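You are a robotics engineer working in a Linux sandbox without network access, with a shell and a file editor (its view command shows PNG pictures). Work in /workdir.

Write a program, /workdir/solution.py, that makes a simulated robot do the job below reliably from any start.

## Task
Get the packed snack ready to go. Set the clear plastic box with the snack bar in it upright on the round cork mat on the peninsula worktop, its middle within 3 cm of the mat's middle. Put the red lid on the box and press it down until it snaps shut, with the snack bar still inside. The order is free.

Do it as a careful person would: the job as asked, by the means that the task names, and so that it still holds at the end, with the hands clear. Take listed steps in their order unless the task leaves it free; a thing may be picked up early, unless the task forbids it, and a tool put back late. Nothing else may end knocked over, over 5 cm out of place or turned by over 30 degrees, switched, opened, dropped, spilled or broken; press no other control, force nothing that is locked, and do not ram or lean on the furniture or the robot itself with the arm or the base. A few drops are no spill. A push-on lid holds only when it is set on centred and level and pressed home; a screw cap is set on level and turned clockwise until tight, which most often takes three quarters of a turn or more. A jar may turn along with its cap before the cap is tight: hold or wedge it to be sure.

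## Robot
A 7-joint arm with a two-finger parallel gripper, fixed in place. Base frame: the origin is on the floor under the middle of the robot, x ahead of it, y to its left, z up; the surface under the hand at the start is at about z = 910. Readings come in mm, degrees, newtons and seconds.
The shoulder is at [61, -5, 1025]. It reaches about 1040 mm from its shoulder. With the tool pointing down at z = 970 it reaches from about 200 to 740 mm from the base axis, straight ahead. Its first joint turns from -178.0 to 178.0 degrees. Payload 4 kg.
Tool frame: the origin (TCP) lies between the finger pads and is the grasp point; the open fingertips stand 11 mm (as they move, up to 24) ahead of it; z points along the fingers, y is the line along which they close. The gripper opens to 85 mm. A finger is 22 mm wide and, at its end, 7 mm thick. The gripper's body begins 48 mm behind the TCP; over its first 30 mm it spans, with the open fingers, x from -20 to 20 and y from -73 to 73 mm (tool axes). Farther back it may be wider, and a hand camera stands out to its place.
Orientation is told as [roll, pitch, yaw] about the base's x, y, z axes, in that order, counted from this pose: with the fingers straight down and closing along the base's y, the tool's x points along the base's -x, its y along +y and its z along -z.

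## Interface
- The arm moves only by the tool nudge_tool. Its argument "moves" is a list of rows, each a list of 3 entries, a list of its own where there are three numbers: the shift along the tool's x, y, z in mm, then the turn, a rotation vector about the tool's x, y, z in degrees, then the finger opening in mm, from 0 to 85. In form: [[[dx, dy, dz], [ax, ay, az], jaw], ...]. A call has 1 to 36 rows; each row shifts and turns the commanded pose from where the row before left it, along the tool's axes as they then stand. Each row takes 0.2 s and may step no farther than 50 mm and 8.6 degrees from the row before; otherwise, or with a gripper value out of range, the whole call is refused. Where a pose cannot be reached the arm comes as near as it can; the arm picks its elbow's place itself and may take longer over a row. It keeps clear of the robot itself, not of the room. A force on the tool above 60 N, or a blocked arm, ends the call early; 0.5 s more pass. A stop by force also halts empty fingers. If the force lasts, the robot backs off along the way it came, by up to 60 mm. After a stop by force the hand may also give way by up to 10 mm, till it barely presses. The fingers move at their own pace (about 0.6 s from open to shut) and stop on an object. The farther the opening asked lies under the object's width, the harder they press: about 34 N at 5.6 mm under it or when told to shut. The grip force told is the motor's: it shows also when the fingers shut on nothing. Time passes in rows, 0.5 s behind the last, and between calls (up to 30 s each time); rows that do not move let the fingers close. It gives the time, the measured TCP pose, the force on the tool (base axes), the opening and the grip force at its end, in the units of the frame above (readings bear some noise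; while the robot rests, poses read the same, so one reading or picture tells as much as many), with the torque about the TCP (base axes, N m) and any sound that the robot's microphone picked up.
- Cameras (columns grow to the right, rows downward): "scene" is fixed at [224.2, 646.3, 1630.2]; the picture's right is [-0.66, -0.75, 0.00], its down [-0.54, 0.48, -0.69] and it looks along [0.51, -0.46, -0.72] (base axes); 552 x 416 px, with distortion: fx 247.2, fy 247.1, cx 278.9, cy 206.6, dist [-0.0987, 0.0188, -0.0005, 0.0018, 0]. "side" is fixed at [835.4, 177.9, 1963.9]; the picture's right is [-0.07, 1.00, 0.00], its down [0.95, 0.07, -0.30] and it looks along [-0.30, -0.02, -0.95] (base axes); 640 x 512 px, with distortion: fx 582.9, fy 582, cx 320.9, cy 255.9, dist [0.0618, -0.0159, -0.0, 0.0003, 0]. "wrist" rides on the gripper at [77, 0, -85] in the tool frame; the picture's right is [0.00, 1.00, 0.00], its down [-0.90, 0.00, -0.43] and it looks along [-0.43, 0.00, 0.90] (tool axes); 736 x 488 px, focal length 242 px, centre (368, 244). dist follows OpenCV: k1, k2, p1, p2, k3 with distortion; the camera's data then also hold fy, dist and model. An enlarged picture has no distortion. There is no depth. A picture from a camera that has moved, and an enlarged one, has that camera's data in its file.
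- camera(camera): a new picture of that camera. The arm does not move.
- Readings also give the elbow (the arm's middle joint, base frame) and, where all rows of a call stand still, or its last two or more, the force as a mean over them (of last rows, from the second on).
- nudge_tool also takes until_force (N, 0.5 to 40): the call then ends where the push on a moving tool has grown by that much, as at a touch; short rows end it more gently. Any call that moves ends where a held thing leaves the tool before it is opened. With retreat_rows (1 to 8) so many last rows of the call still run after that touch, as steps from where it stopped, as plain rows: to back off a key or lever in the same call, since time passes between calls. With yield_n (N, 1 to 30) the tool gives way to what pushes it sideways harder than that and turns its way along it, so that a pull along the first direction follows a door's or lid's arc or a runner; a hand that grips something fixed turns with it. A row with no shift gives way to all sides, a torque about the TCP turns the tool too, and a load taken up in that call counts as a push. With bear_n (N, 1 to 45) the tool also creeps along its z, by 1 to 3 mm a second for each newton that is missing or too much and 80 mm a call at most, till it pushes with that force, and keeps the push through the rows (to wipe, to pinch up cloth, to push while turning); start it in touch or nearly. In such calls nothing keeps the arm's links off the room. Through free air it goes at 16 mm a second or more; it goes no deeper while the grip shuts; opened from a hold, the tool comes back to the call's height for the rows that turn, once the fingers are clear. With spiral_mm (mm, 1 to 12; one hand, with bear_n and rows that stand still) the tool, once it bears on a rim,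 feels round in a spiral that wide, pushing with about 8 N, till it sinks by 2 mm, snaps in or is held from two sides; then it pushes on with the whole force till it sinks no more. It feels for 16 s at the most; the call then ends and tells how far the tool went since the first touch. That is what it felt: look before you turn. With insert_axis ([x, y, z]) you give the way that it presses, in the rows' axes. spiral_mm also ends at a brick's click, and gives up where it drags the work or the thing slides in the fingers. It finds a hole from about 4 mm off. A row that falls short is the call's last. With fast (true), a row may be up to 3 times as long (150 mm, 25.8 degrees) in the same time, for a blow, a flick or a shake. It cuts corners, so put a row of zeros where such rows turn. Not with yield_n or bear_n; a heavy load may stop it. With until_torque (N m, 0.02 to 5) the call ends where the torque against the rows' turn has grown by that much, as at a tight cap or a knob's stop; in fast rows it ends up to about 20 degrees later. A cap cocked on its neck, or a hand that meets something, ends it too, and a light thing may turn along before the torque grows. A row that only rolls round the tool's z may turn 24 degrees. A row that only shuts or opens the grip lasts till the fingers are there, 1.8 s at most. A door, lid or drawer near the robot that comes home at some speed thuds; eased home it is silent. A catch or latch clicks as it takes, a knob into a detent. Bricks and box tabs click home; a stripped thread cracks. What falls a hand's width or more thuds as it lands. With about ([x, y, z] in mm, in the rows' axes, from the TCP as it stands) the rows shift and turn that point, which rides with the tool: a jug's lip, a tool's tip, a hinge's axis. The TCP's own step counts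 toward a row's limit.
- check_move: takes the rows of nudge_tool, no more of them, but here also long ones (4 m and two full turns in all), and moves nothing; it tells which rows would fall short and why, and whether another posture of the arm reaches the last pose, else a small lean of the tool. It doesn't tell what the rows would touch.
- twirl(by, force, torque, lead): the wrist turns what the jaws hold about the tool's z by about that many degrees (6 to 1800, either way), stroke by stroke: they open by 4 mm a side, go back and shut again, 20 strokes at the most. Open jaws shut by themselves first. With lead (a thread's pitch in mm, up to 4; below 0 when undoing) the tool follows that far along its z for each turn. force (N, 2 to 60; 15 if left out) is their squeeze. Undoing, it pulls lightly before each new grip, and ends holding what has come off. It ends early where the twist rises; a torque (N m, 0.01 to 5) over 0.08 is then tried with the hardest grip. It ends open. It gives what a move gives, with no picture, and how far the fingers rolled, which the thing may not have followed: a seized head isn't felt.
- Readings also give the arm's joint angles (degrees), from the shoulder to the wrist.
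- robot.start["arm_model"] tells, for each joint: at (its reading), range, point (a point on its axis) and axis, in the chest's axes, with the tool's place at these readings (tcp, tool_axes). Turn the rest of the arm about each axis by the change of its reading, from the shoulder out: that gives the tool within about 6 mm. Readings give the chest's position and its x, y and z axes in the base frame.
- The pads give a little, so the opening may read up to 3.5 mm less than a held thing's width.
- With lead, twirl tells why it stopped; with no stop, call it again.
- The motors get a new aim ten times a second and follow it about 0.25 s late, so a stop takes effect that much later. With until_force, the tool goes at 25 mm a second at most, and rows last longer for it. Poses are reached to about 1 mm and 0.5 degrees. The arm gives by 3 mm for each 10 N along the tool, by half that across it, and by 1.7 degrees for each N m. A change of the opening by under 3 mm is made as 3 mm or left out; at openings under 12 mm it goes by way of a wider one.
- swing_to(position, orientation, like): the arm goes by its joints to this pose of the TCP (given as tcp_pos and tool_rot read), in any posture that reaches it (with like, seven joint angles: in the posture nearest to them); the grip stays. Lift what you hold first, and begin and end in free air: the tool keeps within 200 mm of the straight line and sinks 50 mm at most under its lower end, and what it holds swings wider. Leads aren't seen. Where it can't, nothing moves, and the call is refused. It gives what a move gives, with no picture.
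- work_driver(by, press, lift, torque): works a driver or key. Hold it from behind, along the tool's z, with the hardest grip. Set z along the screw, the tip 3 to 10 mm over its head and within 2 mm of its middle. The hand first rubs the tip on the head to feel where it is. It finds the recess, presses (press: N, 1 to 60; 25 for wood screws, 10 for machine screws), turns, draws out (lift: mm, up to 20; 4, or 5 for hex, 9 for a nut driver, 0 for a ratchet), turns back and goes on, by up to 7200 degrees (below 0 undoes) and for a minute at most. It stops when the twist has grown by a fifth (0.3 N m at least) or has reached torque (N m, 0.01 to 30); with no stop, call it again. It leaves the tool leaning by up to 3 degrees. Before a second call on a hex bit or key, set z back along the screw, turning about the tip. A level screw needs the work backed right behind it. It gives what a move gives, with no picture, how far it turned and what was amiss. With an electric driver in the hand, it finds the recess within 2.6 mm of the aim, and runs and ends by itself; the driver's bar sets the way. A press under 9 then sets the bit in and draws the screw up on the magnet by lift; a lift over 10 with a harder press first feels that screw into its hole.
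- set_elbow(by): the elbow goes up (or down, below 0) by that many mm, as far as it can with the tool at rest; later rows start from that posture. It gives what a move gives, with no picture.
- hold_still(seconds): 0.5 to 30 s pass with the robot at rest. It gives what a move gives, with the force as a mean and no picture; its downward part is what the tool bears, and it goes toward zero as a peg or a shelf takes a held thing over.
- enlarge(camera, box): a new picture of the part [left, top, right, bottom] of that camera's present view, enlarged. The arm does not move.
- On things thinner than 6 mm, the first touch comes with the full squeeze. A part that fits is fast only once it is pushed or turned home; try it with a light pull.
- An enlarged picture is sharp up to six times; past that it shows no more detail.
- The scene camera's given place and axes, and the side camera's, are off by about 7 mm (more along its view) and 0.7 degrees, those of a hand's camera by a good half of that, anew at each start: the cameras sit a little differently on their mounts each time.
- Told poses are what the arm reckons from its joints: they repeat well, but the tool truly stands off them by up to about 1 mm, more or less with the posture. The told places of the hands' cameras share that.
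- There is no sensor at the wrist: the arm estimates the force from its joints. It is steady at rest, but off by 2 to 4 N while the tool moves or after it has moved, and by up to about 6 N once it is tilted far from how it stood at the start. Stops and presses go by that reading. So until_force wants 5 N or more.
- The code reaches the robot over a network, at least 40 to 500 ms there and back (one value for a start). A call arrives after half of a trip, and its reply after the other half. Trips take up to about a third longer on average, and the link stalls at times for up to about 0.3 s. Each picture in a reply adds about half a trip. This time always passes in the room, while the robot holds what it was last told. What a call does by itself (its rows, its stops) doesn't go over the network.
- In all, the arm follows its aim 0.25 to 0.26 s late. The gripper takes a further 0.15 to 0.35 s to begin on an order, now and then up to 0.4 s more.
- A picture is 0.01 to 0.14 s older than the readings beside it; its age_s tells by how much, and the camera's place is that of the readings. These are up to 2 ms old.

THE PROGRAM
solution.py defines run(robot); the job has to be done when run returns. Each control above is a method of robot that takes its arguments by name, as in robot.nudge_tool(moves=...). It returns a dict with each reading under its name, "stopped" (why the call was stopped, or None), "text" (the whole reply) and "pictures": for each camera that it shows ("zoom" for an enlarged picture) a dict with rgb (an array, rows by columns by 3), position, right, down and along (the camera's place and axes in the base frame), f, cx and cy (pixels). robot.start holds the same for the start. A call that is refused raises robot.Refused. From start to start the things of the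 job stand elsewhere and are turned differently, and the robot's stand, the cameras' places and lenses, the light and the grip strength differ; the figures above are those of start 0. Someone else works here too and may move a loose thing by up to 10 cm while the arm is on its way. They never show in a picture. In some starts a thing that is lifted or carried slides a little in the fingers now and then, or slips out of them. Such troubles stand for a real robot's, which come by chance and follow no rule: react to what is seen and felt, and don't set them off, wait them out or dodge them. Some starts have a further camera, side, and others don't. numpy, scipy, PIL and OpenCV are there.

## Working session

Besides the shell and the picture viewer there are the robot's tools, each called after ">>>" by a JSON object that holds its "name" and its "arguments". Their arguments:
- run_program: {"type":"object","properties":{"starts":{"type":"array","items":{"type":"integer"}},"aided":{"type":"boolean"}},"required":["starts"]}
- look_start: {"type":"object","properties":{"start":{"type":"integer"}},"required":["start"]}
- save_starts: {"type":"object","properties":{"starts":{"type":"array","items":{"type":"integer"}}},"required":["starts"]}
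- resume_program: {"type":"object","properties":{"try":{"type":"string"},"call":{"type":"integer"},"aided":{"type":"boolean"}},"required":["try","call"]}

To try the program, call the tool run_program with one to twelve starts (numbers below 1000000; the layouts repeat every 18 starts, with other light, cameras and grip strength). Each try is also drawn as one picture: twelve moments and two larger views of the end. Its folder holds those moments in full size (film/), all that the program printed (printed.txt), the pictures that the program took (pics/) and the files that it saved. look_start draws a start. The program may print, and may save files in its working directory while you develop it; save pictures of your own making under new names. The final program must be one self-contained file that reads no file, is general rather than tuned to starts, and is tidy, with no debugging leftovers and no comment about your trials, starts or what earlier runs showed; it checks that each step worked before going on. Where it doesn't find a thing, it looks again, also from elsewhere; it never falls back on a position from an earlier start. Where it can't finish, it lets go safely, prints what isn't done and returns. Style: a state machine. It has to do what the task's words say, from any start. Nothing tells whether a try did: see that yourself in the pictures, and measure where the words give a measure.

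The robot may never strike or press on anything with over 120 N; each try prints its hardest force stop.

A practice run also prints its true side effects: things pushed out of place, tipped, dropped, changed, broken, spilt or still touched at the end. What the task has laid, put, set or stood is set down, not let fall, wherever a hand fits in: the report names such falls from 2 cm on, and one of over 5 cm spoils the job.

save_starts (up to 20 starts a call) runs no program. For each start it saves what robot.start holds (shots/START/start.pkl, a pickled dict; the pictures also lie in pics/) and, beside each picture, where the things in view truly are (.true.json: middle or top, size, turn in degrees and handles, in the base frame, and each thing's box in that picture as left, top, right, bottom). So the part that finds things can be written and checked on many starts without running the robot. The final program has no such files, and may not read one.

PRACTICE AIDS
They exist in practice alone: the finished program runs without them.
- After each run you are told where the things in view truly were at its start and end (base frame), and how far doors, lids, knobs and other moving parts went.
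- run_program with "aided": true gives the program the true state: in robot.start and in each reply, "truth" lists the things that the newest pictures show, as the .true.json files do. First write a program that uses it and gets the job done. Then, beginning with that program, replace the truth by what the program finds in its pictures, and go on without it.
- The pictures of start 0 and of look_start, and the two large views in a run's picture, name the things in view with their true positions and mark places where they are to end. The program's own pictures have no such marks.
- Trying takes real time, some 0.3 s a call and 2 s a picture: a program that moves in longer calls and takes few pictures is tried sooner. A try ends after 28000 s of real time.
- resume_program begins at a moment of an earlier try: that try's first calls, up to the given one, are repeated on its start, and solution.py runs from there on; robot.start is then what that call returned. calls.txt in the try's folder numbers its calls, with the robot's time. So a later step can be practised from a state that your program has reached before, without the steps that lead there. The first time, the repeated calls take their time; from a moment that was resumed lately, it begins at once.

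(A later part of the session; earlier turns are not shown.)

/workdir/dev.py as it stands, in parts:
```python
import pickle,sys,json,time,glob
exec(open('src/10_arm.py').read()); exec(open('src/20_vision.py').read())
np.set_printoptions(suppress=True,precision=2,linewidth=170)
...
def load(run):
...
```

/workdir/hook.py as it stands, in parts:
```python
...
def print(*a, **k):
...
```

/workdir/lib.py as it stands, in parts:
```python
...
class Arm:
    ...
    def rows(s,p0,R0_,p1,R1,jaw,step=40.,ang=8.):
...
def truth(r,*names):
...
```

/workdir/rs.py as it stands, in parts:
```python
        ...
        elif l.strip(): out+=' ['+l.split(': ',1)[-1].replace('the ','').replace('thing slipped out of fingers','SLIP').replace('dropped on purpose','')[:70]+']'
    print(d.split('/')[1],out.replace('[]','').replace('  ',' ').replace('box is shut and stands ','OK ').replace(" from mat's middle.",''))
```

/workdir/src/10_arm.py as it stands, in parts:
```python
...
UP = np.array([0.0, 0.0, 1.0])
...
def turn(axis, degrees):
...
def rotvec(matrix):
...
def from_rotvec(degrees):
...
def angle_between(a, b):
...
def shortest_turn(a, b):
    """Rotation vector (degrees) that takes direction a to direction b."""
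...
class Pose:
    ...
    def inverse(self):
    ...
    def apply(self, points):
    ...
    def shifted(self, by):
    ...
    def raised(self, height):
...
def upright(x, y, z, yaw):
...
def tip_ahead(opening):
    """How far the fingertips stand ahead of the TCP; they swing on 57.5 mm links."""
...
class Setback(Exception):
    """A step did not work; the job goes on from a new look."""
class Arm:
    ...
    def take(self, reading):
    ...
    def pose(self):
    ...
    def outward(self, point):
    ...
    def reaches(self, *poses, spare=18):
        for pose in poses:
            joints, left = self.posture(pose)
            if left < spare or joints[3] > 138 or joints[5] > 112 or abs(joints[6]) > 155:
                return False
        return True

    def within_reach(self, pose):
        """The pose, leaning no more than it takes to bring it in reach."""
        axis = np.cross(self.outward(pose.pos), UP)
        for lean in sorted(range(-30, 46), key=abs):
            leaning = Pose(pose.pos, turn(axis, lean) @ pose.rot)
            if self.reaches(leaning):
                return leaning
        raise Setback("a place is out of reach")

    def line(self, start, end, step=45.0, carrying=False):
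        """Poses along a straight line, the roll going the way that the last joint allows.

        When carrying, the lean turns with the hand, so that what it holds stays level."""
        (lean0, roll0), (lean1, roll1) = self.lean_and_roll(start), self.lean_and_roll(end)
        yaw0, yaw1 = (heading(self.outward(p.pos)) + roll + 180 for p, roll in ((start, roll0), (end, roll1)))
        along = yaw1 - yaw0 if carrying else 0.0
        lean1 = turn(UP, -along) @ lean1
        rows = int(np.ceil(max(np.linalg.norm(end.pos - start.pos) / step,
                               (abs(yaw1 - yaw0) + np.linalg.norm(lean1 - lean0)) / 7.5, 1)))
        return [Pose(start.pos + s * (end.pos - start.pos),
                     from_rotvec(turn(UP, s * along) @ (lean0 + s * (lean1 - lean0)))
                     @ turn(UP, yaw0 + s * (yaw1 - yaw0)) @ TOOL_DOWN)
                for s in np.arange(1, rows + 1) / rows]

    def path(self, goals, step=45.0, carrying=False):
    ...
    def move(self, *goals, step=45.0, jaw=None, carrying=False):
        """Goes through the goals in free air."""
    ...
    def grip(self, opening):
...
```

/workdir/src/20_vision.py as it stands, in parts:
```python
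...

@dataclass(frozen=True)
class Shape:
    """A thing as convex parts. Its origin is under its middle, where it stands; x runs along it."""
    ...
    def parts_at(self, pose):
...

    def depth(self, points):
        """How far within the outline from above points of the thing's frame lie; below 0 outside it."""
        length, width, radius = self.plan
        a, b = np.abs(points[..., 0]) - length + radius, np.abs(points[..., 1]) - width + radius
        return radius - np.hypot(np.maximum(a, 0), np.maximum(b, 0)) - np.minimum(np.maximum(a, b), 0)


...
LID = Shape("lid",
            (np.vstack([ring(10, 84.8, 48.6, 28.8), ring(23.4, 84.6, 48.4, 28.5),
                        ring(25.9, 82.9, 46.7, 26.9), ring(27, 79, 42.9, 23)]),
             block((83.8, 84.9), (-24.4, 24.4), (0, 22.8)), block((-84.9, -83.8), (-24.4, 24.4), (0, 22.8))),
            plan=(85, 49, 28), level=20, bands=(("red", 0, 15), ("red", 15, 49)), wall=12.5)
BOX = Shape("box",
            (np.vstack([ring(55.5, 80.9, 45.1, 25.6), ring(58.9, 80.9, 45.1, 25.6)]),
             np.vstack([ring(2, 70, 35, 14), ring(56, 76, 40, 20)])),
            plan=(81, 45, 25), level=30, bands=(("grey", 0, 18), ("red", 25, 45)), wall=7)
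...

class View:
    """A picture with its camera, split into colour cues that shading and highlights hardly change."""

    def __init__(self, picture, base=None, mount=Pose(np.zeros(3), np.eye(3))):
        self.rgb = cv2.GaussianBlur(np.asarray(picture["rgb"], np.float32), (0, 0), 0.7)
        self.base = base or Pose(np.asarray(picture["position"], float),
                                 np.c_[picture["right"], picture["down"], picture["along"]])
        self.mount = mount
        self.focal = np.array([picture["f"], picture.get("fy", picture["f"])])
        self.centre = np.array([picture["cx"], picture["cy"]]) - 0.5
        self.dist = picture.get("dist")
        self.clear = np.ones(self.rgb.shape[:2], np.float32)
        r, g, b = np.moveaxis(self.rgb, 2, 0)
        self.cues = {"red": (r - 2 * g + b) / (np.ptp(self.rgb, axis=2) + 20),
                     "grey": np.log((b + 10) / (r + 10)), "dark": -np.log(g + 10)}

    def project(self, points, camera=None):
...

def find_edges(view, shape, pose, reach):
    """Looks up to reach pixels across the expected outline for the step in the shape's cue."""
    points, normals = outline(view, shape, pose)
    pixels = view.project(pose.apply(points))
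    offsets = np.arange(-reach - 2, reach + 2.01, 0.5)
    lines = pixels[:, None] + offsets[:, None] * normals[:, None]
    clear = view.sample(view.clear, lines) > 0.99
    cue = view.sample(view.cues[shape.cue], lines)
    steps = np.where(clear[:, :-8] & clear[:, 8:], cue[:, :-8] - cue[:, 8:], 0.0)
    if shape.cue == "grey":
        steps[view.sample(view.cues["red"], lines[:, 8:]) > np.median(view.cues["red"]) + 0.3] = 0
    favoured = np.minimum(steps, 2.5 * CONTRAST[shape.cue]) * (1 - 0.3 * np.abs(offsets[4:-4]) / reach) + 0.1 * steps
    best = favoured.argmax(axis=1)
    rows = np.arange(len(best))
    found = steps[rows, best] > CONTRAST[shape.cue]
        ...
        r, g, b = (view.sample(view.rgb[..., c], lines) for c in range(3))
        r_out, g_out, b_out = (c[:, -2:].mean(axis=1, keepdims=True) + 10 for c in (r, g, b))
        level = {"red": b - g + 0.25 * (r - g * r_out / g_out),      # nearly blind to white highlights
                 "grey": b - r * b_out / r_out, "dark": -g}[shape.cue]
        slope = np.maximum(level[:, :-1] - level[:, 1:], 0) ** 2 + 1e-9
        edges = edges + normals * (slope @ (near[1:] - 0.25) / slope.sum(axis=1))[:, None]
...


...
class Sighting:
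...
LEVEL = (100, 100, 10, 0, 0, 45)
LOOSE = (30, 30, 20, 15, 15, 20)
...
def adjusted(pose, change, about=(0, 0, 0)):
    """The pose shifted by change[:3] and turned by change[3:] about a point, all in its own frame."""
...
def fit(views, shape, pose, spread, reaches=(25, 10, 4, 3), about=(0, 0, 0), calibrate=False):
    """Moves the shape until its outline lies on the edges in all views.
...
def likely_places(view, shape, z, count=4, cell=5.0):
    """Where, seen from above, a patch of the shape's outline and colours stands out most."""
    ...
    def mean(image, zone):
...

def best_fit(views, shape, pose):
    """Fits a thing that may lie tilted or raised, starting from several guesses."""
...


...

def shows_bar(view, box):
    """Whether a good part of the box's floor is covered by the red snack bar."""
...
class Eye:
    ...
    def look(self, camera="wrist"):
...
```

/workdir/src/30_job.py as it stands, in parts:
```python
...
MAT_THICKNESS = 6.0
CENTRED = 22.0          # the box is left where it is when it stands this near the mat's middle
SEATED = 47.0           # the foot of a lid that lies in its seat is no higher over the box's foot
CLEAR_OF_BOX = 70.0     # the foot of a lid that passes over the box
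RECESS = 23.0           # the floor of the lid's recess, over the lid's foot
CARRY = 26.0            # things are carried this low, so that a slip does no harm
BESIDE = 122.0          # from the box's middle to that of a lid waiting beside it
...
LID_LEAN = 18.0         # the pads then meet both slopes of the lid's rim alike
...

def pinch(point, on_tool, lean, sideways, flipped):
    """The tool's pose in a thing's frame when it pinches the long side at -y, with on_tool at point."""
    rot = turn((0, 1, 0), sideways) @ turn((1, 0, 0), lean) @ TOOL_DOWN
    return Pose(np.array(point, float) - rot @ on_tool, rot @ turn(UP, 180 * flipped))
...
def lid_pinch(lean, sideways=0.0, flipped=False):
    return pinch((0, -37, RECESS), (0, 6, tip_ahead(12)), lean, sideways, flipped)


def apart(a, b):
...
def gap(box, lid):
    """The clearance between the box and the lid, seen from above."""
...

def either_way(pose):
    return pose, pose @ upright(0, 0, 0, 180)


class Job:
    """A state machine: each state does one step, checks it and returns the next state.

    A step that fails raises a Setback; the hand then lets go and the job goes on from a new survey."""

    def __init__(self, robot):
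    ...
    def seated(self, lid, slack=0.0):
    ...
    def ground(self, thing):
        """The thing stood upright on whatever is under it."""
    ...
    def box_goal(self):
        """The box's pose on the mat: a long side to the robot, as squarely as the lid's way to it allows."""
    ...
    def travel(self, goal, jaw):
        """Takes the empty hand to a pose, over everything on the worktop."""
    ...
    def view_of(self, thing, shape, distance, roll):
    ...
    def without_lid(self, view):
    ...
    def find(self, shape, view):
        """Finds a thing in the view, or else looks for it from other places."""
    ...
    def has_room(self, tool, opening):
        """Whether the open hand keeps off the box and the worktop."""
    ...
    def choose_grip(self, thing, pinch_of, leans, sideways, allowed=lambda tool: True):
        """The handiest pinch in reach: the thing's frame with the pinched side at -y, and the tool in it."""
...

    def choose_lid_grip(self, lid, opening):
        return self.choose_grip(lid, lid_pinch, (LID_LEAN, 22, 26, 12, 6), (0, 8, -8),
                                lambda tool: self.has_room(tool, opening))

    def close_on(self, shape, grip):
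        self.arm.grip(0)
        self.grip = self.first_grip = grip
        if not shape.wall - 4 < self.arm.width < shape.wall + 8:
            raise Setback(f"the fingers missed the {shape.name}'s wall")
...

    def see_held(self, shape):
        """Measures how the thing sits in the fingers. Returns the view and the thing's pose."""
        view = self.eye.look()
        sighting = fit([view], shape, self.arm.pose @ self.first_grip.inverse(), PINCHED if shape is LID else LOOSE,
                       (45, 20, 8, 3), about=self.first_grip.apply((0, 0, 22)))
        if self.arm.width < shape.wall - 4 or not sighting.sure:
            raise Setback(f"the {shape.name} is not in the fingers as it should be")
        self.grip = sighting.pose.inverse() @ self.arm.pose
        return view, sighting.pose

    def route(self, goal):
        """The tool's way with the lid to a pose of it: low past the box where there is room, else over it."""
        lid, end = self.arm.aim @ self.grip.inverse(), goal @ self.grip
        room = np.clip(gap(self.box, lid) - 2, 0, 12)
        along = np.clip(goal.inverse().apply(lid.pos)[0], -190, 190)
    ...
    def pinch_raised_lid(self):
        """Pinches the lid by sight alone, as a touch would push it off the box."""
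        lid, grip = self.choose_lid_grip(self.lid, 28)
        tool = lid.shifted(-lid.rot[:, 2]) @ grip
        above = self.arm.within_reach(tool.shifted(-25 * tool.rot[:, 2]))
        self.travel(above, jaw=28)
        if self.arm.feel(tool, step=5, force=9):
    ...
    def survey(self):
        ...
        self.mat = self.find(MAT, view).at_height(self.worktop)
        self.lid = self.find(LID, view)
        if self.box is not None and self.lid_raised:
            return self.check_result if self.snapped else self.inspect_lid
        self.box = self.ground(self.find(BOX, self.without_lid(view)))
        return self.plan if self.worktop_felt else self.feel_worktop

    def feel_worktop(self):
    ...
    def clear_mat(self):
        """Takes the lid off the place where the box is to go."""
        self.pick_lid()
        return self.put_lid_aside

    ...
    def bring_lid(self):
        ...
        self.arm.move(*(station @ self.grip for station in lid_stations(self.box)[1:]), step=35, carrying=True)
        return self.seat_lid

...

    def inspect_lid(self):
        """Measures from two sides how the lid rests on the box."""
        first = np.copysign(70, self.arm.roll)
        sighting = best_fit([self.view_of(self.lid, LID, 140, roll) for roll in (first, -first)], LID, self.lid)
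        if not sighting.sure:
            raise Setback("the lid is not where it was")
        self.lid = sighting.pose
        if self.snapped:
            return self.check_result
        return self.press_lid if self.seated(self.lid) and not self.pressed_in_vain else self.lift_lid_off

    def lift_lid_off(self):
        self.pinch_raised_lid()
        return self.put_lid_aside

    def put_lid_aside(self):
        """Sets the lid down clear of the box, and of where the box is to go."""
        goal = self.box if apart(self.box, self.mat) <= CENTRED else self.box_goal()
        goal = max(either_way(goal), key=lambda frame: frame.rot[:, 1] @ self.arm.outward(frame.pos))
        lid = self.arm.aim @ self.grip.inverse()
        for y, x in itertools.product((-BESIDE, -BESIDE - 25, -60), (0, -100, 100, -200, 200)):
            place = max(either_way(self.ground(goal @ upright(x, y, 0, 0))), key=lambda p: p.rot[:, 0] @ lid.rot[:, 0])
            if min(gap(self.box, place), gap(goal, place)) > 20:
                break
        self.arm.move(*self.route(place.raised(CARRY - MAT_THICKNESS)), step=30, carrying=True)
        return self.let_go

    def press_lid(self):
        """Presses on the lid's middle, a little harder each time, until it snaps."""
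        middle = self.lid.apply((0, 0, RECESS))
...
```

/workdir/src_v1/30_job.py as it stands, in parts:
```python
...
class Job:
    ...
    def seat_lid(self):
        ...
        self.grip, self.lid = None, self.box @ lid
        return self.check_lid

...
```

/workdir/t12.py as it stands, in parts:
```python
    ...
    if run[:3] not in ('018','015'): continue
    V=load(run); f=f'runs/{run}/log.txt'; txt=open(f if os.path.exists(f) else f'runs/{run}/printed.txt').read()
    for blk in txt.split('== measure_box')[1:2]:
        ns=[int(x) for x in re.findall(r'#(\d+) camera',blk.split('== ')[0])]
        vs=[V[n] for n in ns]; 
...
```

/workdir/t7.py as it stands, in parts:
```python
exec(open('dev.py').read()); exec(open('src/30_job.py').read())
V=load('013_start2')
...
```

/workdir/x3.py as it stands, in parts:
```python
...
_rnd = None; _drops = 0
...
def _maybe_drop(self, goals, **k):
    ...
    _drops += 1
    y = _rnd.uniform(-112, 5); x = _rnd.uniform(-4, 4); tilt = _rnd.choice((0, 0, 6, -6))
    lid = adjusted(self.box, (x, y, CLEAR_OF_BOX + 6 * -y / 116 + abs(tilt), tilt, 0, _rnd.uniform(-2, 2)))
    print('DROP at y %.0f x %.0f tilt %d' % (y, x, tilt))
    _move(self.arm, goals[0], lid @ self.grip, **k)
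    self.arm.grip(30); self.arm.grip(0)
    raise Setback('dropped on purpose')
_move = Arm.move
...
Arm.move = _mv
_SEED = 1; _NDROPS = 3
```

```bash
cd /workdir && python rs.py 019 | cut -c1-1200
```

```text
019_start1  S f B b m L l [DROP at y -71 x 3 tilt -6] g S(t44 z6-85) i OFF aside g S(t0 z16-33) m L l [DROP at y -3 x 1 tilt 6] g S(t11 z54-89) i OFF aside g S(t0 z16-33) m L l <lid 0.53> [lid is not in fingers as it should be] g S(t0 z16-33) m L l [DROP at y -10 x -1 tilt -6] g S(t11 z53-89) i OFF aside g S(t0 z16-33) m L l s i P c [OK 15 mm]
019_start3  S f B b m L l [DROP at y -36 x 2 tilt 0] g S(t90 z6-104) i OFF [no grip is in reach] g S(t90 z6-104) i OFF [no grip is in reach] g S(t90 z6-104) i OFF [no grip is in reach] g S(t90 z6-104) i OFF [no grip is in reach] g S(t90 z6-104) i OFF [no grip is in reach] g S(t90 z6-104) i OFF [no grip is in reach] g S(t90 z6-104) i OFF [no grip is in reach] g S(t90 z6-104) i OFF [no grip is in reach] g S(t90 z6-104) i OFF [no grip is in reach] g S(t90 z6-104) i OFF [no grip is in reach] g S(t90 z6-104) i OFF [no grip is in reach] g S(t90 z6-104) i OFF [no grip is in reach] g S(t90 z6-104) i OFF [no grip is in reach] g S(t90 z6-104) i OFF [no grip is in reach] g S(t90 z6-104) i OFF aside [stopped in row 11: force on tool passed its limit at 65 N (readings ar] g S(t56 z6-97) i [lid is not where it was] g [lid is not snapped shut.]
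019_start4  S f B b ~5° m L l [DROP at y -60 x -1 tilt 6] g S(t46 z6-88) i OFF aside g S(t0 z16-33) B b m L l [DROP at y -101 x 3 tilt 0] g S(t0 z16-33) m L l [DROP at y -95 x -1 tilt -6] g S(t0 z16-33) m L l s i P c [OK 4 mm]
019_start7  S f B b m L l [DROP at y -53 x 2 tilt -6] g S(t48 z6-90) i OFF aside g S(t0 z16-33) m L l [DROP at y -78 x -3 tilt 0] g S(t40 z6-81) i OFF aside g S(t0 z16-33) B b m L l [DROP at y -109 x 0 tilt 0] g S(t0 z16-33) m L l s i P c [OK 3 mm]
019_start14  S f B b m L l [DROP at y -27 x -1 tilt 0] g S(t54 z6-95) m L [arm fell short of its aim] g S(t54 z6-95) m L <lid 0.61> [lid is not where it was] g S(t54 z6-95) m L <lid 0.61> [lid is not where it was] g S(t54 z6-95) m L <lid 0.63> [lid is not where it was] g S(t54 z6-95) m L <lid 0.50> [lid is not where it was] g S(t54 z6-95) m L <lid 0.49> [lid is not where it was] g S(t54 z6-95) m L <lid 0.57> [lid is not where it was] g S(t54 z6-95) m L [arm fell short of its aim] g S(t54 z6-95) m L <lid 0.60> [lid is not where it was] g S(t54 z6-95) m L <lid 0.58> [lid is not where it was] g S(t54 z6-95) m L <lid 0.60> [lid is not where it was] g S(t54 z6-95) m L <lid 0.66> [lid is not where it was] g S(t54 z6-95) m L <lid 0.60> [lid is not where it was] g S(t54 z6-95) m L <lid 0.60> [lid is not where it was] g S(t54 z6-95) m L <lid 0.23> [lid is not where it was] g S(t54 z6-95) m L <lid 0.64> [lid is not where it was] g [lid is not snapped shut.]
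019_start16  S f B b m L l [DROP at y -57 x -1 tilt 6] g S(t48 z6-90) i OFF aside g S(t0 z16-33) m L l [DROP at y -46 x 3 tilt -6] g S(t49 z6-91) i OFF aside g S(t0 z16-33) CLEAR L aside g S(t0 z16-33) B b m L l [DROP at y -102 x 3 tilt 0] g S(t0 z16-33) m L l s i P c [OK 3 mm]
```

```bash
cd /workdir && cat > sv.py <<'E'
# show views: sv.py run n1 n2 ... ; crops around the lid
exec(open('dev.py').read())
import re
ims=[]
for a in sys.argv[1:]:
    run,ns=a.split(':'); V=load(run)
    for n in ns.split(','):
        v=V[int(n)]; t=[t for k,t in v.truth.items() if 'lid' in k or 'box' in k][-1]
        c=v.project(np.array(t['centre'])).astype(int); im=cv2.copyMakeBorder(v.rgb[...,::-1].clip(0,255).astype('uint8'),200,200,200,200,0)
        c=np.clip(c,0,(735,487)); im=im[c[1]+20:c[1]+380,c[0]:c[0]+400].copy(); cv2.putText(im,run[4:]+' #'+n,(5,15),0,0.5,(0,255,0),1); ims.append(im)
while len(ims)%4: ims.append(ims[0]*0)
cv2.imwrite('o.png',np.vstack([np.hstack(ims[i:i+4]) for i in range(0,len(ims),4)]))
E
for s in 3 14; do sed -n '/^DROP/,$p' runs/019_start$s/log.txt | grep -e camera -e 'fit lid' -e == | cut -c1-110 | head -22; done; grep -B6 'sup 0.53' runs/019_start1/log.txt | sed -e 's/q\[[^]]*\]//' | cut -c1-200
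```

```text
== let_go
== survey
   #42 camera ['taken'] 
      fit lid[1] search sup 0.48 vis 1.00 -> [594.1 104.1 929. ] yaw 109.5 tilt 0.0
      fit lid[1] best_fit sup 0.37 vis 1.00 -> [607.8 112.  898.3] yaw 71.4 tilt 51.5
      fit lid[1] best_fit sup 0.29 vis 1.00 -> [605.4 103.1 920.4] yaw 89.4 tilt 73.6
      fit lid[1] best_fit sup 0.52 vis 1.00 -> [585.8 120.1 926.3] yaw 120.9 tilt 52.2
      fit lid[1] search sup 0.31 vis 1.00 -> [533.1  93.  928.9] yaw 111.4 tilt 0.0
      fit lid[1] best_fit sup 0.91 vis 1.00 -> [554.3 102.4 951.4] yaw 111.3 tilt 88.3
      fit lid[1] best_fit sup 0.77 vis 1.00 -> [561.4 105.3 938.7] yaw 111.1 tilt 66.3
      fit lid[1] best_fit sup 0.95 vis 1.00 -> [553.2 102.  958.1] yaw 111.2 tilt 88.9
== inspect_lid
   #44 camera ['taken'] 
   #46 camera ['taken'] 
      fit lid[2] best_fit sup 0.87 vis 0.99 -> [551.  101.4 963.2] yaw 111.2 tilt 86.9
      fit lid[2] best_fit sup 0.49 vis 0.85 -> [587.7 110.6 987.8] yaw 109.8 tilt 42.1
      fit lid[2] best_fit sup 0.37 vis 0.76 -> [ 572.5   92.6 1012.9] yaw 108.8 tilt 66.9
== lift_lid_off
== let_go
== survey
   #50 camera ['taken'] 
      fit lid[1] search sup 0.50 vis 1.00 -> [594.4 104.  929.2] yaw 109.7 tilt 0.0
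== let_go
== survey
   #42 camera ['taken'] 
      fit lid[1] search sup 0.62 vis 0.91 -> [431.3 150.4 952.5] yaw 112.5 tilt 0.0
      fit lid[1] best_fit sup 0.66 vis 0.93 -> [432.6 148.8 958.9] yaw 112.1 tilt 4.4
      fit lid[1] best_fit sup 0.65 vis 0.91 -> [434.  149.4 963.8] yaw 112.3 tilt 18.5
      fit lid[1] best_fit sup 0.66 vis 0.93 -> [430.9 148.9 967.4] yaw 112.9 tilt 17.1
      fit lid[1] search sup 0.10 vis 1.00 -> [564.5 207.4 928.8] yaw 117.9 tilt 0.0
      fit lid[1] best_fit sup 0.10 vis 1.00 -> [561.  212.3 931. ] yaw 116.4 tilt 1.9
      fit lid[1] best_fit sup 0.13 vis 1.00 -> [555.2 205.1 931.8] yaw 116.3 tilt 33.5
      fit lid[1] best_fit sup 0.05 vis 1.00 -> [555.5 218.4 925.4] yaw 116.6 tilt 37.0
      fit lid[1] search sup 0.00 vis 0.00 -> [230.   15.  928.8] yaw 90.0 tilt 0.0
      fit lid[1] best_fit sup 0.00 vis 0.00 -> [230.   15.  928.8] yaw 90.0 tilt 0.0
      fit lid[1] best_fit sup 0.00 vis 0.00 -> [229.1  15.  929.1] yaw 90.0 tilt 35.0
      fit lid[1] best_fit sup 0.00 vis 0.00 -> [230.9  15.  929.1] yaw 90.0 tilt 35.0
      fit lid[1] search sup 0.00 vis 0.00 -> [ 245.  -735.   928.8] yaw 10.0 tilt 0.0
      fit lid[1] best_fit sup 0.00 vis 0.00 -> [ 245.  -735.   928.8] yaw 10.0 tilt 0.0
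      fit lid[1] best_fit sup 0.00 vis 0.00 -> [ 244.9 -734.2  929.1] yaw 10.0 tilt 35.0
      fit lid[1] best_fit sup 0.00 vis 0.00 -> [ 245.1 -735.8  929.1] yaw 10.0 tilt 35.0
   #43 camera ['taken'] 
   #45 camera ['taken'] 
      fit lid[1] search sup 0.52 vis 1.00 -> [431.9 148.9 949.7] yaw 112.1 tilt 0.0
== inspect_lid
   #42 nudge t78.6 [583.4, -19.1, 1093.9]  w84.8 Fz-0.4   
   #43 camera ['taken'] 
   #44 nudge t83.6 [573.7, 93.7, 1094.1]  w84.8 Fz-0.4   
   #45 camera ['taken'] 
      fit lid[2] best_fit sup 1.00 vis 0.94 -> [600.1  39.  955. ] yaw 96.3 tilt 42.8
      fit lid[2] best_fit sup 0.53 vis 1.00 -> [611.5  40.2 937. ] yaw 96.6 tilt 32.7
--
   #103 nudge t191.3 [516.3, 31.9, 951.2]  w44.4 Fz1.2 stopped in row 11: the force on the tool changed by as much    | lid [567.0, 38.0, 934.0] y95.0 t0 z[926.0, 943.0]
   #104 nudge t192.2 [514.9, 32.2, 957.9]  w44.4 Fz-1.4   
   #105 nudge t193.5 [514.5, 32.7, 958.2]  w12.8 Fz-0.1    | lid [564.0, 38.0, 936.0] y96.0 t4 z[925.0, 947.0]
   #106 nudge t194.8 [515.3, 32.8, 984.7]  w12.8 Fz-1.9    | lid [565.0, 38.0, 962.0] y96.0 t4 z[951.0, 974.0]
== bring_lid
   #107 camera ['taken'] 
      fit lid[1] see_held sup 0.53 vis 0.69 -> [562.4  38.2 967.8] yaw -84.7 tilt 12.0
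```

```bash
cd /workdir && python sv.py 019_start3:42,44,46 019_start14:42,45 019_start1:43,45,107
```

```text
(no output)
```

View /workdir/o.png

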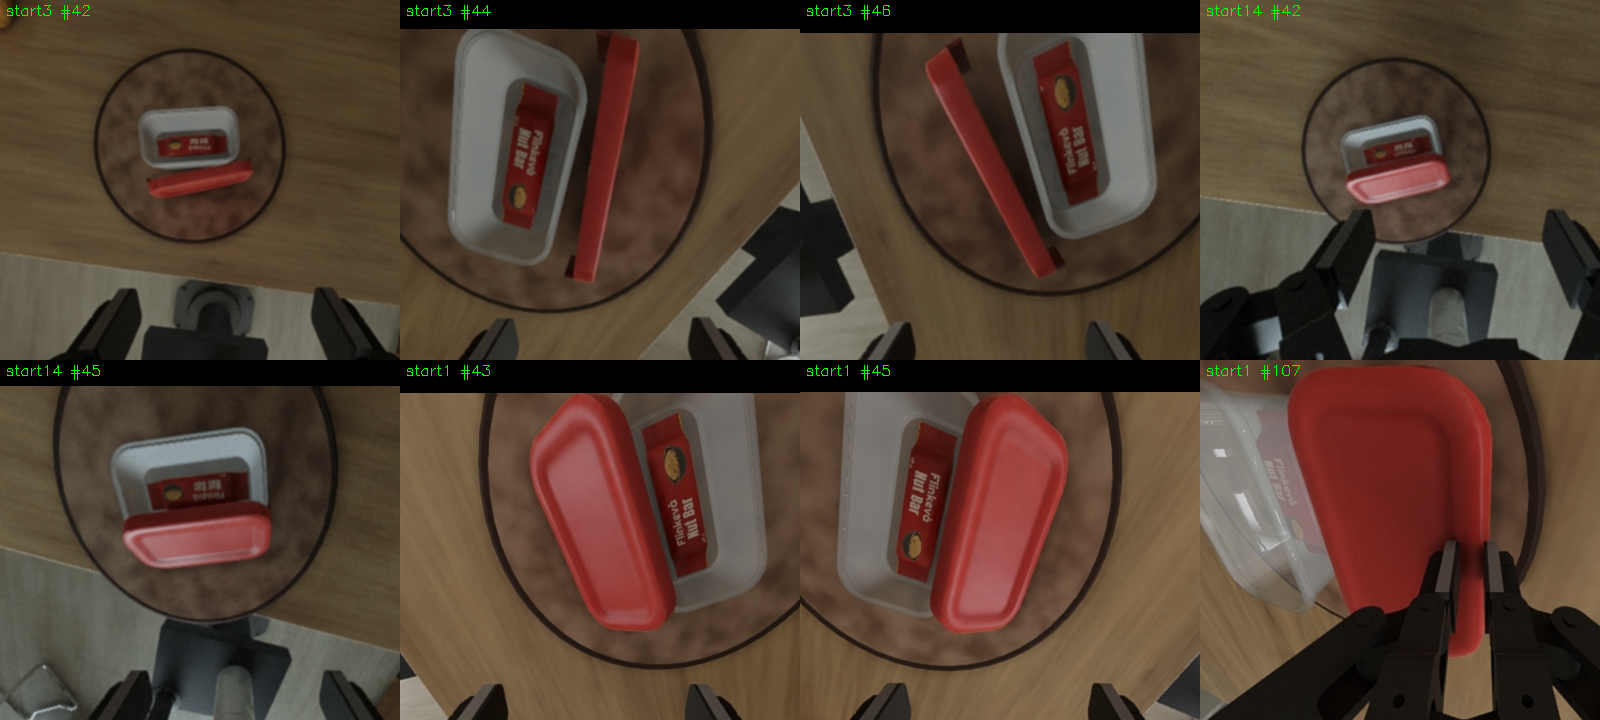

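```bash
cd /workdir && python - <<'E'
s=open('src/20_vision.py').read()
s=s.replace('''        r, g, b = np.moveaxis(self.rgb, 2, 0)
        self.cues = {"red": (r - 2 * g + b) / (np.ptp(self.rgb, axis=2) + 20),
''','''        r, g, b = np.moveaxis(self.rgb, 2, 0)
        self.cues = {"red": np.maximum(redness(r, g, b), 0) / (np.ptp(self.rgb, axis=2) + 20),
''')
s=s.replace('''class View:''','''def redness(r, g, b):
    """High for pure red; near zero for wood, cork and pink, and blind to white highlights."""
    return r - np.maximum(g, b) - np.abs(g - b)


class View:''')
a=s.index('def best_fit('); b=s.index('def shows_bar')
s=s[:a]+'''def best_fit(views, shape, guesses):
    """The best of the fits from several guesses."""
    sightings = []
    for guess in guesses:
        sightings.append(fit(views, shape, guess, LOOSE, (30, 20, 10, 4, 3)))
        if sightings[-1].support > 0.95 and sightings[-1].sure:
            break
    return max(sightings, key=lambda sighting: sighting.support * (sighting.visible > 0.35))


def search(view, shape, z):
    """The pose of a shape that stands level, if it shows clearly anywhere in the view."""
    for place in likely_places(view, shape, z):
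        sighting = fit([view], shape, place, LEVEL, (14, 6, 3))
        if sighting.sure:
            return sighting.pose
    return None


'''+s[b:]
open('src/20_vision.py','w').write(s)
E
cat > t14.py <<'E'
src=open('src/20_vision.py').read()
exec(open('dev.py').read())
import re,os
data=[]
for run in sorted(os.listdir('runs')):
    if run[:3] not in('015','018','019'): continue
    V=load(run); f=f'runs/{run}/log.txt'; txt=open(f if os.path.exists(f) else f'runs/{run}/printed.txt').read()
    c=0
    for blk in txt.split('== ')[1:]:
        st=blk.split('\n')[0]
        if st not in('pick_lid','check_lid','bring_lid','seat_lid'): continue
        for n in re.findall(r'#(\d+) camera',blk):
            v=V[int(n)]; t=[t for k,t in v.truth.items() if 'lid' in k]
            if not t or t[0]['tilt']>(0 if st in('pick_lid','check_lid') else 4) or c>7: continue
            c+=1; t=t[0]; data.append((run,st,n,v,upright(t['centre'][0],t['centre'][1],t['centre'][2]-18.5,t['yaw'])))
for name in ('oldlevel','newlevel'):
    if name=='newlevel':
        s2=src.replace('"red": b - g + 0.25 * (r - g * r_out / g_out),      # nearly blind to white highlights','"red": redness(r, g, b),'); assert s2!=src
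        a=s2.index('def find_edges'); b=s2.index('@dataclass(frozen=True)\nclass Sighting'); exec(s2[a:b])
    R={}
    for run,st,n,v,tp in data:
        s=fit([v],LID,adjusted(tp,(2,-2,1,0,0,1.5)),LOOSE); d=tp.inverse()@s.pose
        R.setdefault(st,[]).append(np.r_[s.support,d.apply((0,0,18.5))-(0,0,18.5),rotvec(d.rot)])
    for st,r in R.items():
        r=np.array(r); print(name,st,len(r),'min sup %.2f'%r[:,0].min(),r.mean(0),r.std(0))
E
python t14.py
```

```text
oldlevel pick_lid 44 min sup 0.86 [ 0.98 -0.17  0.31  0.68 -0.92 -0.18  0.21] [0.03 0.69 0.5  0.58 0.61 0.33 0.32]
oldlevel bring_lid 68 min sup 0.77 [ 0.97 -0.22  0.21  0.34 -0.74 -0.08  0.01] [0.04 0.82 0.62 1.17 1.94 0.47 0.35]
oldlevel seat_lid 19 min sup 0.90 [ 0.96 -0.24  0.16  0.68  0.49 -0.08  0.07] [0.03 0.89 0.68 1.54 1.82 0.74 0.33]
oldlevel check_lid 39 min sup 0.91 [ 0.99  0.2  -0.07  0.56 -0.1   0.64  0.01] [0.02 0.97 0.53 0.71 0.8  0.53 0.43]
newlevel pick_lid 44 min sup 0.99 [ 1.   -0.09  0.51  0.88 -1.13 -0.03  0.14] [0.   0.69 0.45 0.49 0.45 0.25 0.31]
newlevel bring_lid 68 min sup 0.77 [ 0.99 -0.15  0.39  0.65 -0.56  0.02 -0.12] [0.03 0.81 0.57 1.09 1.9  0.51 0.36]
newlevel seat_lid 19 min sup 0.98 [ 0.99 -0.22  0.14  0.73  0.61 -0.07 -0.02] [0.01 0.88 0.58 1.36 1.55 0.7  0.31]
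newlevel check_lid 39 min sup 0.94 [ 0.99  0.36  0.12  0.98 -0.43  0.81  0.02] [0.01 0.92 0.52 0.61 0.52 0.43 0.45]
```

```bash
cd /workdir && python - <<'E'
s=open('src/20_vision.py').read()
old=s[s.index('        r_out, g_out, b_out = '):s.index('        slope = np.maximum(level')]
s=s.replace(old,'''        r_out, b_out = (c[:, -2:].mean(axis=1, keepdims=True) + 10 for c in (r, b))
        level = {"red": redness(r, g, b), "grey": b - r * b_out / r_out, "dark": -g}[shape.cue]
''')
open('src/20_vision.py','w').write(s)

s=open('src/10_arm.py').read()
old=s[s.index('    def within_reach('):s.index('    def line(')]
s=s.replace(old,'''    def within_reach(self, pose):
        """The pose, leaning no more than it takes to bring it in reach."""
        axis = np.cross(self.outward(pose.pos), UP)
        for lean in sorted(range(-60, 61), key=abs):
            leaning = Pose(pose.pos, turn(axis, lean) @ pose.rot)
            if self.reaches(leaning):
                return leaning
        raise Setback("a place is out of reach")

''')
s=s.replace('''            if left < spare or joints[3] > 138 or joints[5] > 112 or abs(joints[6]) > 155:
                return False
''','''            if left < spare or joints[3] > 138 or joints[5] > 112 or abs(joints[6]) > 155:
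                return False
            if angle_between(pose.rot[:, 2], -UP) > 48:
                return False
''')
open('src/10_arm.py','w').write(s)

s=open('src/30_job.py').read()
def rep(a,b):
    global s
    assert s.count(a)==1,(s.count(a),a); s=s.replace(a,b)
def rep_def(name,new):
    global s
    a=s.index('    def %s('%name); 
    import re
    m=re.search(r'\n(    def |    @property|    # ----|\ndef )',s[a+5:]); b=a+5+m.start()+1
    s=s[:a]+new+s[b:]
rep('''    return pinch((0, -37, RECESS), (0, 6, tip_ahead(12)), lean, sideways, flipped)
''','''    """With a small lean the fingers take the rim by its slopes, with a large one from above and below."""
    y, wall = (-37, 12) if lean < 45 else (-32, 19)
    return pinch((0, y, RECESS), (0, wall / 2, tip_ahead(wall)), lean, sideways, flipped)
''')
rep('''

def pinch(''','''
# How a lid may come to rest on the box or against it: x, y, z of its middle, its turns about x and y.
RESTING = ((0, -5, 66, 5, 0), (0, -68, 41, 43, 0), (0, -55, 46, 58, 0), (0, -68, 49, 88, 0),
           (0, -25, 72, 0, 0), (-120, 0, 47, 0, -26))


def pinch(''')
rep('''def either_way(pose):
    return pose, pose @ upright(0, 0, 0, 180)
''','''def either_way(pose):
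    return pose, pose @ upright(0, 0, 0, 180)


def resting_poses(box):
    for askew, frame, (x, y, z, about_x, about_y) in itertools.product((0, 30, -30), either_way(box), RESTING):
        rot = turn(UP, askew) @ from_rotvec((about_x, about_y, 0))
        yield frame @ Pose(np.array([x, y, z]) - LID.level * rot[:, 2], rot)
''')
rep_def('choose_lid_grip','''    def choose_lid_grip(self, lid, opening):
        leans = (LID_LEAN, 22, 26, 12, 6) + (60,) * (lid.tilt > 30)
        return self.choose_grip(lid, lid_pinch, leans, (0, 8, -8), lambda tool: self.has_room(tool, opening))

''')
rep("if not shape.wall - 4 < self.arm.width < shape.wall + 8:","if not shape.wall - 4 < self.arm.width < shape.wall + 10:")
rep_def('see_held','''    def see_held(self, shape):
        """Measures how the thing sits in the fingers. Returns the view and the thing's pose."""
        view = self.eye.look()
        for reaches in ((10, 5, 3), (25, 10, 3), (45, 20, 8, 3)):
            sighting = fit([view], shape, self.arm.pose @ self.first_grip.inverse(),
                           PINCHED if shape is LID else LOOSE, reaches, about=self.first_grip.apply((0, 0, 22)))
            if sighting.support > 0.93:
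                break
        if self.arm.width < shape.wall - 4 or not sighting.sure:
            raise Setback(f"the {shape.name} is not in the fingers as it should be")
        self.grip = sighting.pose.inverse() @ self.arm.pose
        return view, sighting.pose

''')
rep_def('route','''    def lid_at(self, tool, z):
        """The tool's pose, in reach and at the height that puts the lowest point of the held lid at z."""
        for _ in range(2):
            tool = self.arm.within_reach(tool)
            tool = tool.raised(z - np.vstack(LID.parts_at(tool @ self.grip.inverse()))[:, 2].min())
        return tool

    def route(self, goal):
        """The tool's way with the lid to a pose of it: low past the box where there is room, else over it."""
        lid, end = self.arm.aim @ self.grip.inverse(), goal @ self.grip
        room = np.clip(gap(self.box, lid) - 2, 0, 12)
        along = np.clip(goal.inverse().apply(lid.pos)[0], -190, 190)
        for tools in ([end], [end.shifted(along * goal.rot[:, 0]), end]) if lid.tilt < 20 else ():
            path = self.arm.path(tools, carrying=True)
            if self.arm.reaches(*path) and all(gap(self.box, tool @ self.grip.inverse()) > room
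                                               and self.has_room(tool, 12) for tool in path):
                return tools
        freed = self.arm.aim.shifted(10 * lid.rot[:, 2] + 6 * UP)
        level = Pose(freed.pos, from_rotvec(shortest_turn(lid.rot[:, 2], UP)) @ freed.rot)
        top = self.box.pos[2] + CLEAR_OF_BOX + 2
        return [freed, self.lid_at(level, top), self.lid_at(end, top), self.lid_at(end, goal.pos[2])]

''')
rep('''        lid, grip = self.choose_lid_grip(self.lid, 28)
''','''        lid, grip = self.choose_lid_grip(self.lid, 30)
''')
rep("self.travel(above, jaw=28)","self.travel(above, jaw=30)")
rep('''        self.lid = self.find(LID, view)
        if self.box is not None and self.lid_raised:
            return self.check_result if self.snapped else self.inspect_lid
        self.box = self.ground(self.find(BOX, self.without_lid(view)))
        return self.plan if self.worktop_felt else self.feel_worktop
''','''        lid = search(view, LID, self.worktop)
        self.lid = lid or self.lid
        if self.box and (lid is None or self.lid_raised or gap(self.box, lid) < 15):
            self.lid = self.lid if lid else self.box.raised(SEATED)
            return self.inspect_lid
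        self.lid = lid or self.find(LID, view)
        self.box = self.ground(self.find(BOX, self.without_lid(view)))
        return self.plan if self.worktop_felt else self.feel_worktop
''')
rep_def('inspect_lid','''    def inspect_lid(self):
        """Measures from two sides how the lid rests on the box or by it."""
        first = np.copysign(70, self.arm.roll)
        views = [self.view_of(self.lid, LID, 150, roll) for roll in (first, -first)]
        sighting = best_fit(views, LID, [self.lid, *resting_poses(self.box)])
        self.lid = sighting.pose if sighting.sure else self.find(LID, views[1])
        if self.snapped:
            return self.check_result
        if not self.lid_raised:
            self.box = self.ground(self.find(BOX, self.without_lid(views[1])))
            return self.plan
        return self.press_lid if self.seated(self.lid) and not self.pressed_in_vain else self.lift_lid_off

''')
rep_def('put_lid_aside','''    def put_lid_aside(self):
        """Takes the lid to a place clear of the box, and of where the box is to go."""
        goal = self.box if apart(self.box, self.mat) <= CENTRED else self.box_goal()
        goal = max(either_way(goal), key=lambda frame: frame.rot[:, 1] @ self.arm.outward(frame.pos))
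        lid = self.arm.aim @ self.grip.inverse()
        for x, y in ((0, -BESIDE - 8), (205, -40), (-205, -40), (260, 0), (-260, 0)):
            place = max(either_way(self.ground(goal @ upright(x, y, 0, 0))), key=lambda p: p.rot[:, 0] @ lid.rot[:, 0])
            tool = self.lid_at(place @ self.grip, place.pos[2] + 5)
            if min(gap(self.box, place), gap(goal, place)) > 20 and self.has_room(tool, 44):
                break
        self.arm.move(*self.route(place.raised(CARRY - MAT_THICKNESS)), step=30, carrying=True)
        return self.let_go

''')
open('src/30_job.py','w').write(s)
E
cat > t15.py <<'E'
exec(open('dev.py').read()); exec(open('src/30_job.py').read())
import re,os,time
for run in sorted(os.listdir('runs')):
    if run[:3] not in sys.argv[1:]: continue
    V=load(run); txt=open(f'runs/{run}/log.txt').read(); seen=set()
    for blk in txt.split('== ')[1:]:
        st=blk.split('\n')[0]; ns=[int(x) for x in re.findall(r'#(\d+) camera',blk)]
        if st=='inspect_lid' and len(ns)>1 or (st=='measure_box' and run=='019_start14'):
            vs=[V[ns[0]],V[ns[-1]]] if st=='measure_box' else [V[n] for n in ns[:2]]
            T={}
            for n in sorted(V):
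                if n<=ns[-1]: T.update(V[n].truth)
            t=[t for k,t in T.items() if 'lid' in k][0]; b=[t for k,t in T.items() if 'box' in k][0]
            key=(t['tilt'],tuple(t['centre']))
            if key in seen: continue
            seen.add(key)
            box=upright(*b['centre'][:2],916,b['yaw']-180).shifted([6,-5,0]); t0=time.time()
            s=best_fit(vs,LID,[box.raised(47),*resting_poses(box)])
            print(run,ns[0],'true t',t['tilt'],'fit %.1f sup %.2f'%(s.pose.tilt,s.support),s.pose.apply((0,0,18.5))-t['centre'],'in box',np.round(box.inverse().apply(s.pose.apply((0,0,20)))),'%.1fs'%(time.time()-t0))
E
python t15.py 019
```

```text
019_start1 43 true t 44 fit 42.8 sup 1.00 [-0.04  0.02 -0.65] in box [ -3. -80.  40.] 0.2s
019_start1 81 true t 11 fit 9.3 sup 1.00 [-0.01 -0.39  0.1 ] in box [ -5. -18.  67.] 0.1s
019_start1 139 true t 11 fit 10.0 sup 1.00 [ 0.16 -0.61  0.29] in box [ -5. -20.  67.] 0.1s
019_start1 176 true t 0 fit 0.7 sup 1.00 [-0.52  0.37  0.47] in box [-6. -5. 63.] 0.1s
019_start14 20 true t 0 fit 76.3 sup 0.68 [-46.23 298.83 -44.93] in box [-20.   1. -33.] 1.4s
019_start14 52 true t 54 fit 53.1 sup 0.99 [-0.92 -0.38 -0.43] in box [ -7. -61.  44.] 0.1s
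019_start16 52 true t 48 fit 47.0 sup 0.75 [-1.26  0.16 -0.43] in box [ -4. -68.  43.] 1.2s
019_start16 90 true t 49 fit 48.0 sup 0.77 [-1.12  0.25  0.36] in box [ -3. -67.  43.] 1.2s
019_start16 177 true t 0 fit 0.8 sup 0.99 [-0.77  0.9   0.44] in box [-6. -7. 63.] 0.0s
019_start3 44 true t 90 fit 86.6 sup 0.90 [-2.25 -1.7  -1.15] in box [  9. -80.  48.] 1.3s
019_start3 169 true t 56 fit 55.7 sup 0.76 [-0.45 -0.39 -0.68] in box [  6. -62.  45.] 1.2s
019_start4 47 true t 46 fit 45.4 sup 0.74 [-0.72 -0.86 -0.65] in box [ -4. -73.  41.] 1.8s
019_start4 143 true t 0 fit 0.5 sup 1.00 [-0.5  -0.63 -0.8 ] in box [-4. -7. 62.] 0.1s
019_start7 47 true t 48 fit 47.7 sup 0.76 [-0.59  0.18  0.22] in box [ -4. -68.  43.] 1.9s
019_start7 85 true t 40 fit 39.2 sup 0.99 [-0.88  0.04  0.51] in box [ -1. -92.  40.] 0.4s
019_start7 158 true t 0 fit 0.8 sup 1.00 [-0.41  0.18  0.44] in box [-6. -6. 63.] 0.1s
```

```bash
cd /workdir && python - <<'E'
s=open('src/20_vision.py').read()
a=s.index('def best_fit('); b=s.index('def search')
s=s[:a]+'''def best_fit(views, shape, guesses, floor):
    """The best fit from several guesses that stays above the floor, or None."""
    best = Sighting(None, 0.6, 0.0)
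    for guess in guesses:
        sighting = fit(views, shape, guess, LOOSE, (30, 20, 10, 4, 3))
        if sighting.support > best.support and sighting.visible > 0.5 and shape.lowest(sighting.pose) > floor - 6:
            best = sighting
        if best.support > 0.95:
            break
    return best.pose


'''+s[b:]
s=s.replace('''    def depth(self, points):''','''    def lowest(self, pose):
        return np.vstack(self.parts_at(pose))[:, 2].min()

    def depth(self, points):''')
open('src/20_vision.py','w').write(s)
s=open('src/30_job.py').read()
s=s.replace('''        sighting = best_fit(views, LID, [self.lid, *resting_poses(self.box)])
        self.lid = sighting.pose if sighting.sure else self.find(LID, views[1])
''','''        self.lid = best_fit(views, LID, [self.lid, *resting_poses(self.box)], self.worktop) or self.find(LID, views[1])
''').replace("z - np.vstack(LID.parts_at(tool @ self.grip.inverse()))[:, 2].min())","z - LID.lowest(tool @ self.grip.inverse()))")
open('src/30_job.py','w').write(s)
s=open('x3.py').read()
s=s.replace("y = _rnd.uniform(-112, 5)","y = _rnd.uniform(-60, -8)").replace("_SEED = 1; _NDROPS = 3","_SEED = 2; _NDROPS = 4")
s=s.replace('''    _move(self.arm, goals[0], lid @ self.grip, **k)
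''','''    if _rnd.random() < 0.5:
        poses = self.arm.path(goals, 35, True); cut = len(poses) - _rnd.choice((2, 3, 4, 5)); rows = []
        for i, pose in enumerate(poses):
            step = self.arm.aim.inverse() @ pose; rows.append([step.pos.tolist(), rotvec(step.rot).tolist(), 0 if i < cut else 30]); self.arm.aim = pose
        self.arm.take(self.arm.robot.nudge_tool(moves=rows)); self.arm.aim = self.arm.pose; print('moving', len(poses) - cut)
    else: _move(self.arm, goals[0], lid @ self.grip, **k)
''')
open('x3.py','w').write(s)
s=open('rs.py').read()
s=s.replace("    print(d.split","    out=re.sub(r'( g S\\([^)]*\\) [^()]*?\\])(\\1)+',r'\\1...',out).replace('DROP at y','D').replace(' tilt ',' t').replace('S(t0 z16-33)','S')\n    print(d.split")
open('rs.py','w').write(s)
E
./build.sh hook.py x3.py
```

```text
(no output)
```

>>> {"name": "run_program", "arguments": {"starts": [3,4,14,17,19,22], "aided": true}}

```text
start 3: the program ran to its end; ended at 46 s after 24 calls; force stops 0; side effects: none; picture: runs/020_start3/film.png
truly, at the start (base frame, mm): food box middle [560.0, 465.0, 940.0], turned 90.0 degrees; round place mat middle [618.0, 133.0, 913.0], turned -174.0 degrees; lid middle [560.0, -155.0, 928.0], turned 90.0 degrees
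truly, at the end (base frame, mm): food box middle [620.0, 131.0, 946.0], turned 103.0 degrees; round place mat middle [618.0, 133.0, 913.0], turned -174.0 degrees; snack bar middle [620.0, 131.0, 930.0], turned 103.0 degrees; lid middle [560.0, -155.0, 928.0], turned 90.0 degrees; apple middle [800.0, 505.0, 943.0], turned 90.0 degrees
CRASH
NOT DONE

start 4: the program ran to its end; ended at 56 s after 24 calls; force stops 0; side effects: none; picture: runs/020_start4/film.png
truly, at the start (base frame, mm): food box middle [748.0, 310.0, 940.0], turned 90.0 degrees; round place mat middle [689.0, -42.0, 913.0], turned -20.0 degrees
truly, at the end (base frame, mm): food box middle [692.0, -42.0, 946.0], turned 87.0 degrees; round place mat middle [689.0, -42.0, 913.0], turned -20.0 degrees; snack bar middle [694.0, -42.0, 930.0], turned 87.0 degrees; lid middle [748.0, -310.0, 928.0], turned 90.0 degrees
CRASH
NOT DONE

start 14: the program ran to its end; ended at 48 s after 24 calls; force stops 0; side effects: none; picture: runs/020_start14/film.png
truly, at the start (base frame, mm): food box middle [510.0, 495.0, 940.0], turned 90.0 degrees; round place mat middle [459.0, 160.0, 913.0], turned -92.0 degrees; lid middle [510.0, -125.0, 928.0], turned 90.0 degrees; snack bar middle [510.0, 495.0, 924.0], turned 90.0 degrees
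truly, at the end (base frame, mm): food box middle [466.0, 161.0, 946.0], turned 113.0 degrees; round place mat middle [459.0, 160.0, 913.0], turned -92.0 degrees; snack bar middle [466.0, 160.0, 930.0], turned 112.0 degrees; lid middle [510.0, -125.0, 928.0], turned 90.0 degrees
CRASH
NOT DONE

start 17: the program ran to its end; ended at 45 s after 24 calls; force stops 0; side effects: none; picture: runs/020_start17/film.png
truly, at the start (base frame, mm): food box middle [504.0, 310.0, 940.0], turned 90.0 degrees; round place mat middle [629.0, -1.0, 913.0], turned -7.0 degrees; snack bar middle [504.0, 310.0, 924.0], turned 90.0 degrees; apple middle [744.0, 350.0, 943.0], turned 90.0 degrees
truly, at the end (base frame, mm): food box middle [631.0, 0.0, 946.0], turned 91.0 degrees; round place mat middle [629.0, -1.0, 913.0], turned -7.0 degrees; snack bar middle [631.0, 0.0, 930.0], turned 91.0 degrees; apple middle [744.0, 350.0, 943.0], turned 90.0 degrees; lid middle [504.0, -310.0, 928.0], turned 90.0 degrees
CRASH
NOT DONE

start 19: the program ran to its end; ended at 45 s after 24 calls; force stops 0; side effects: none; picture: runs/020_start19/film.png
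truly, at the start (base frame, mm): food box middle [510.0, 396.0, 940.0], turned 90.0 degrees; round place mat middle [673.0, 46.0, 913.0], turned 26.0 degrees; lid middle [510.0, -224.0, 928.0], turned 90.0 degrees
truly, at the end (base frame, mm): food box middle [676.0, 52.0, 946.0], turned 95.0 degrees; round place mat middle [673.0, 46.0, 913.0], turned 26.0 degrees; snack bar middle [682.0, 50.0, 930.0], turned 93.0 degrees; apple middle [750.0, 436.0, 943.0], turned 90.0 degrees; lid middle [510.0, -224.0, 928.0], turned 90.0 degrees
CRASH
NOT DONE

start 22: the program ran to its end; ended at 45 s after 24 calls; force stops 0; side effects: none; picture: runs/020_start22/film.png
truly, at the start (base frame, mm): food box middle [748.0, 310.0, 940.0], turned 90.0 degrees; round place mat middle [689.0, -42.0, 913.0], turned -20.0 degrees
truly, at the end (base frame, mm): food box middle [693.0, -44.0, 946.0], turned 87.0 degrees; round place mat middle [689.0, -42.0, 913.0], turned -20.0 degrees; snack bar middle [692.0, -44.0, 930.0], turned 87.0 degrees; lid middle [748.0, -310.0, 928.0], turned 90.0 degrees
CRASH
NOT DONE
```

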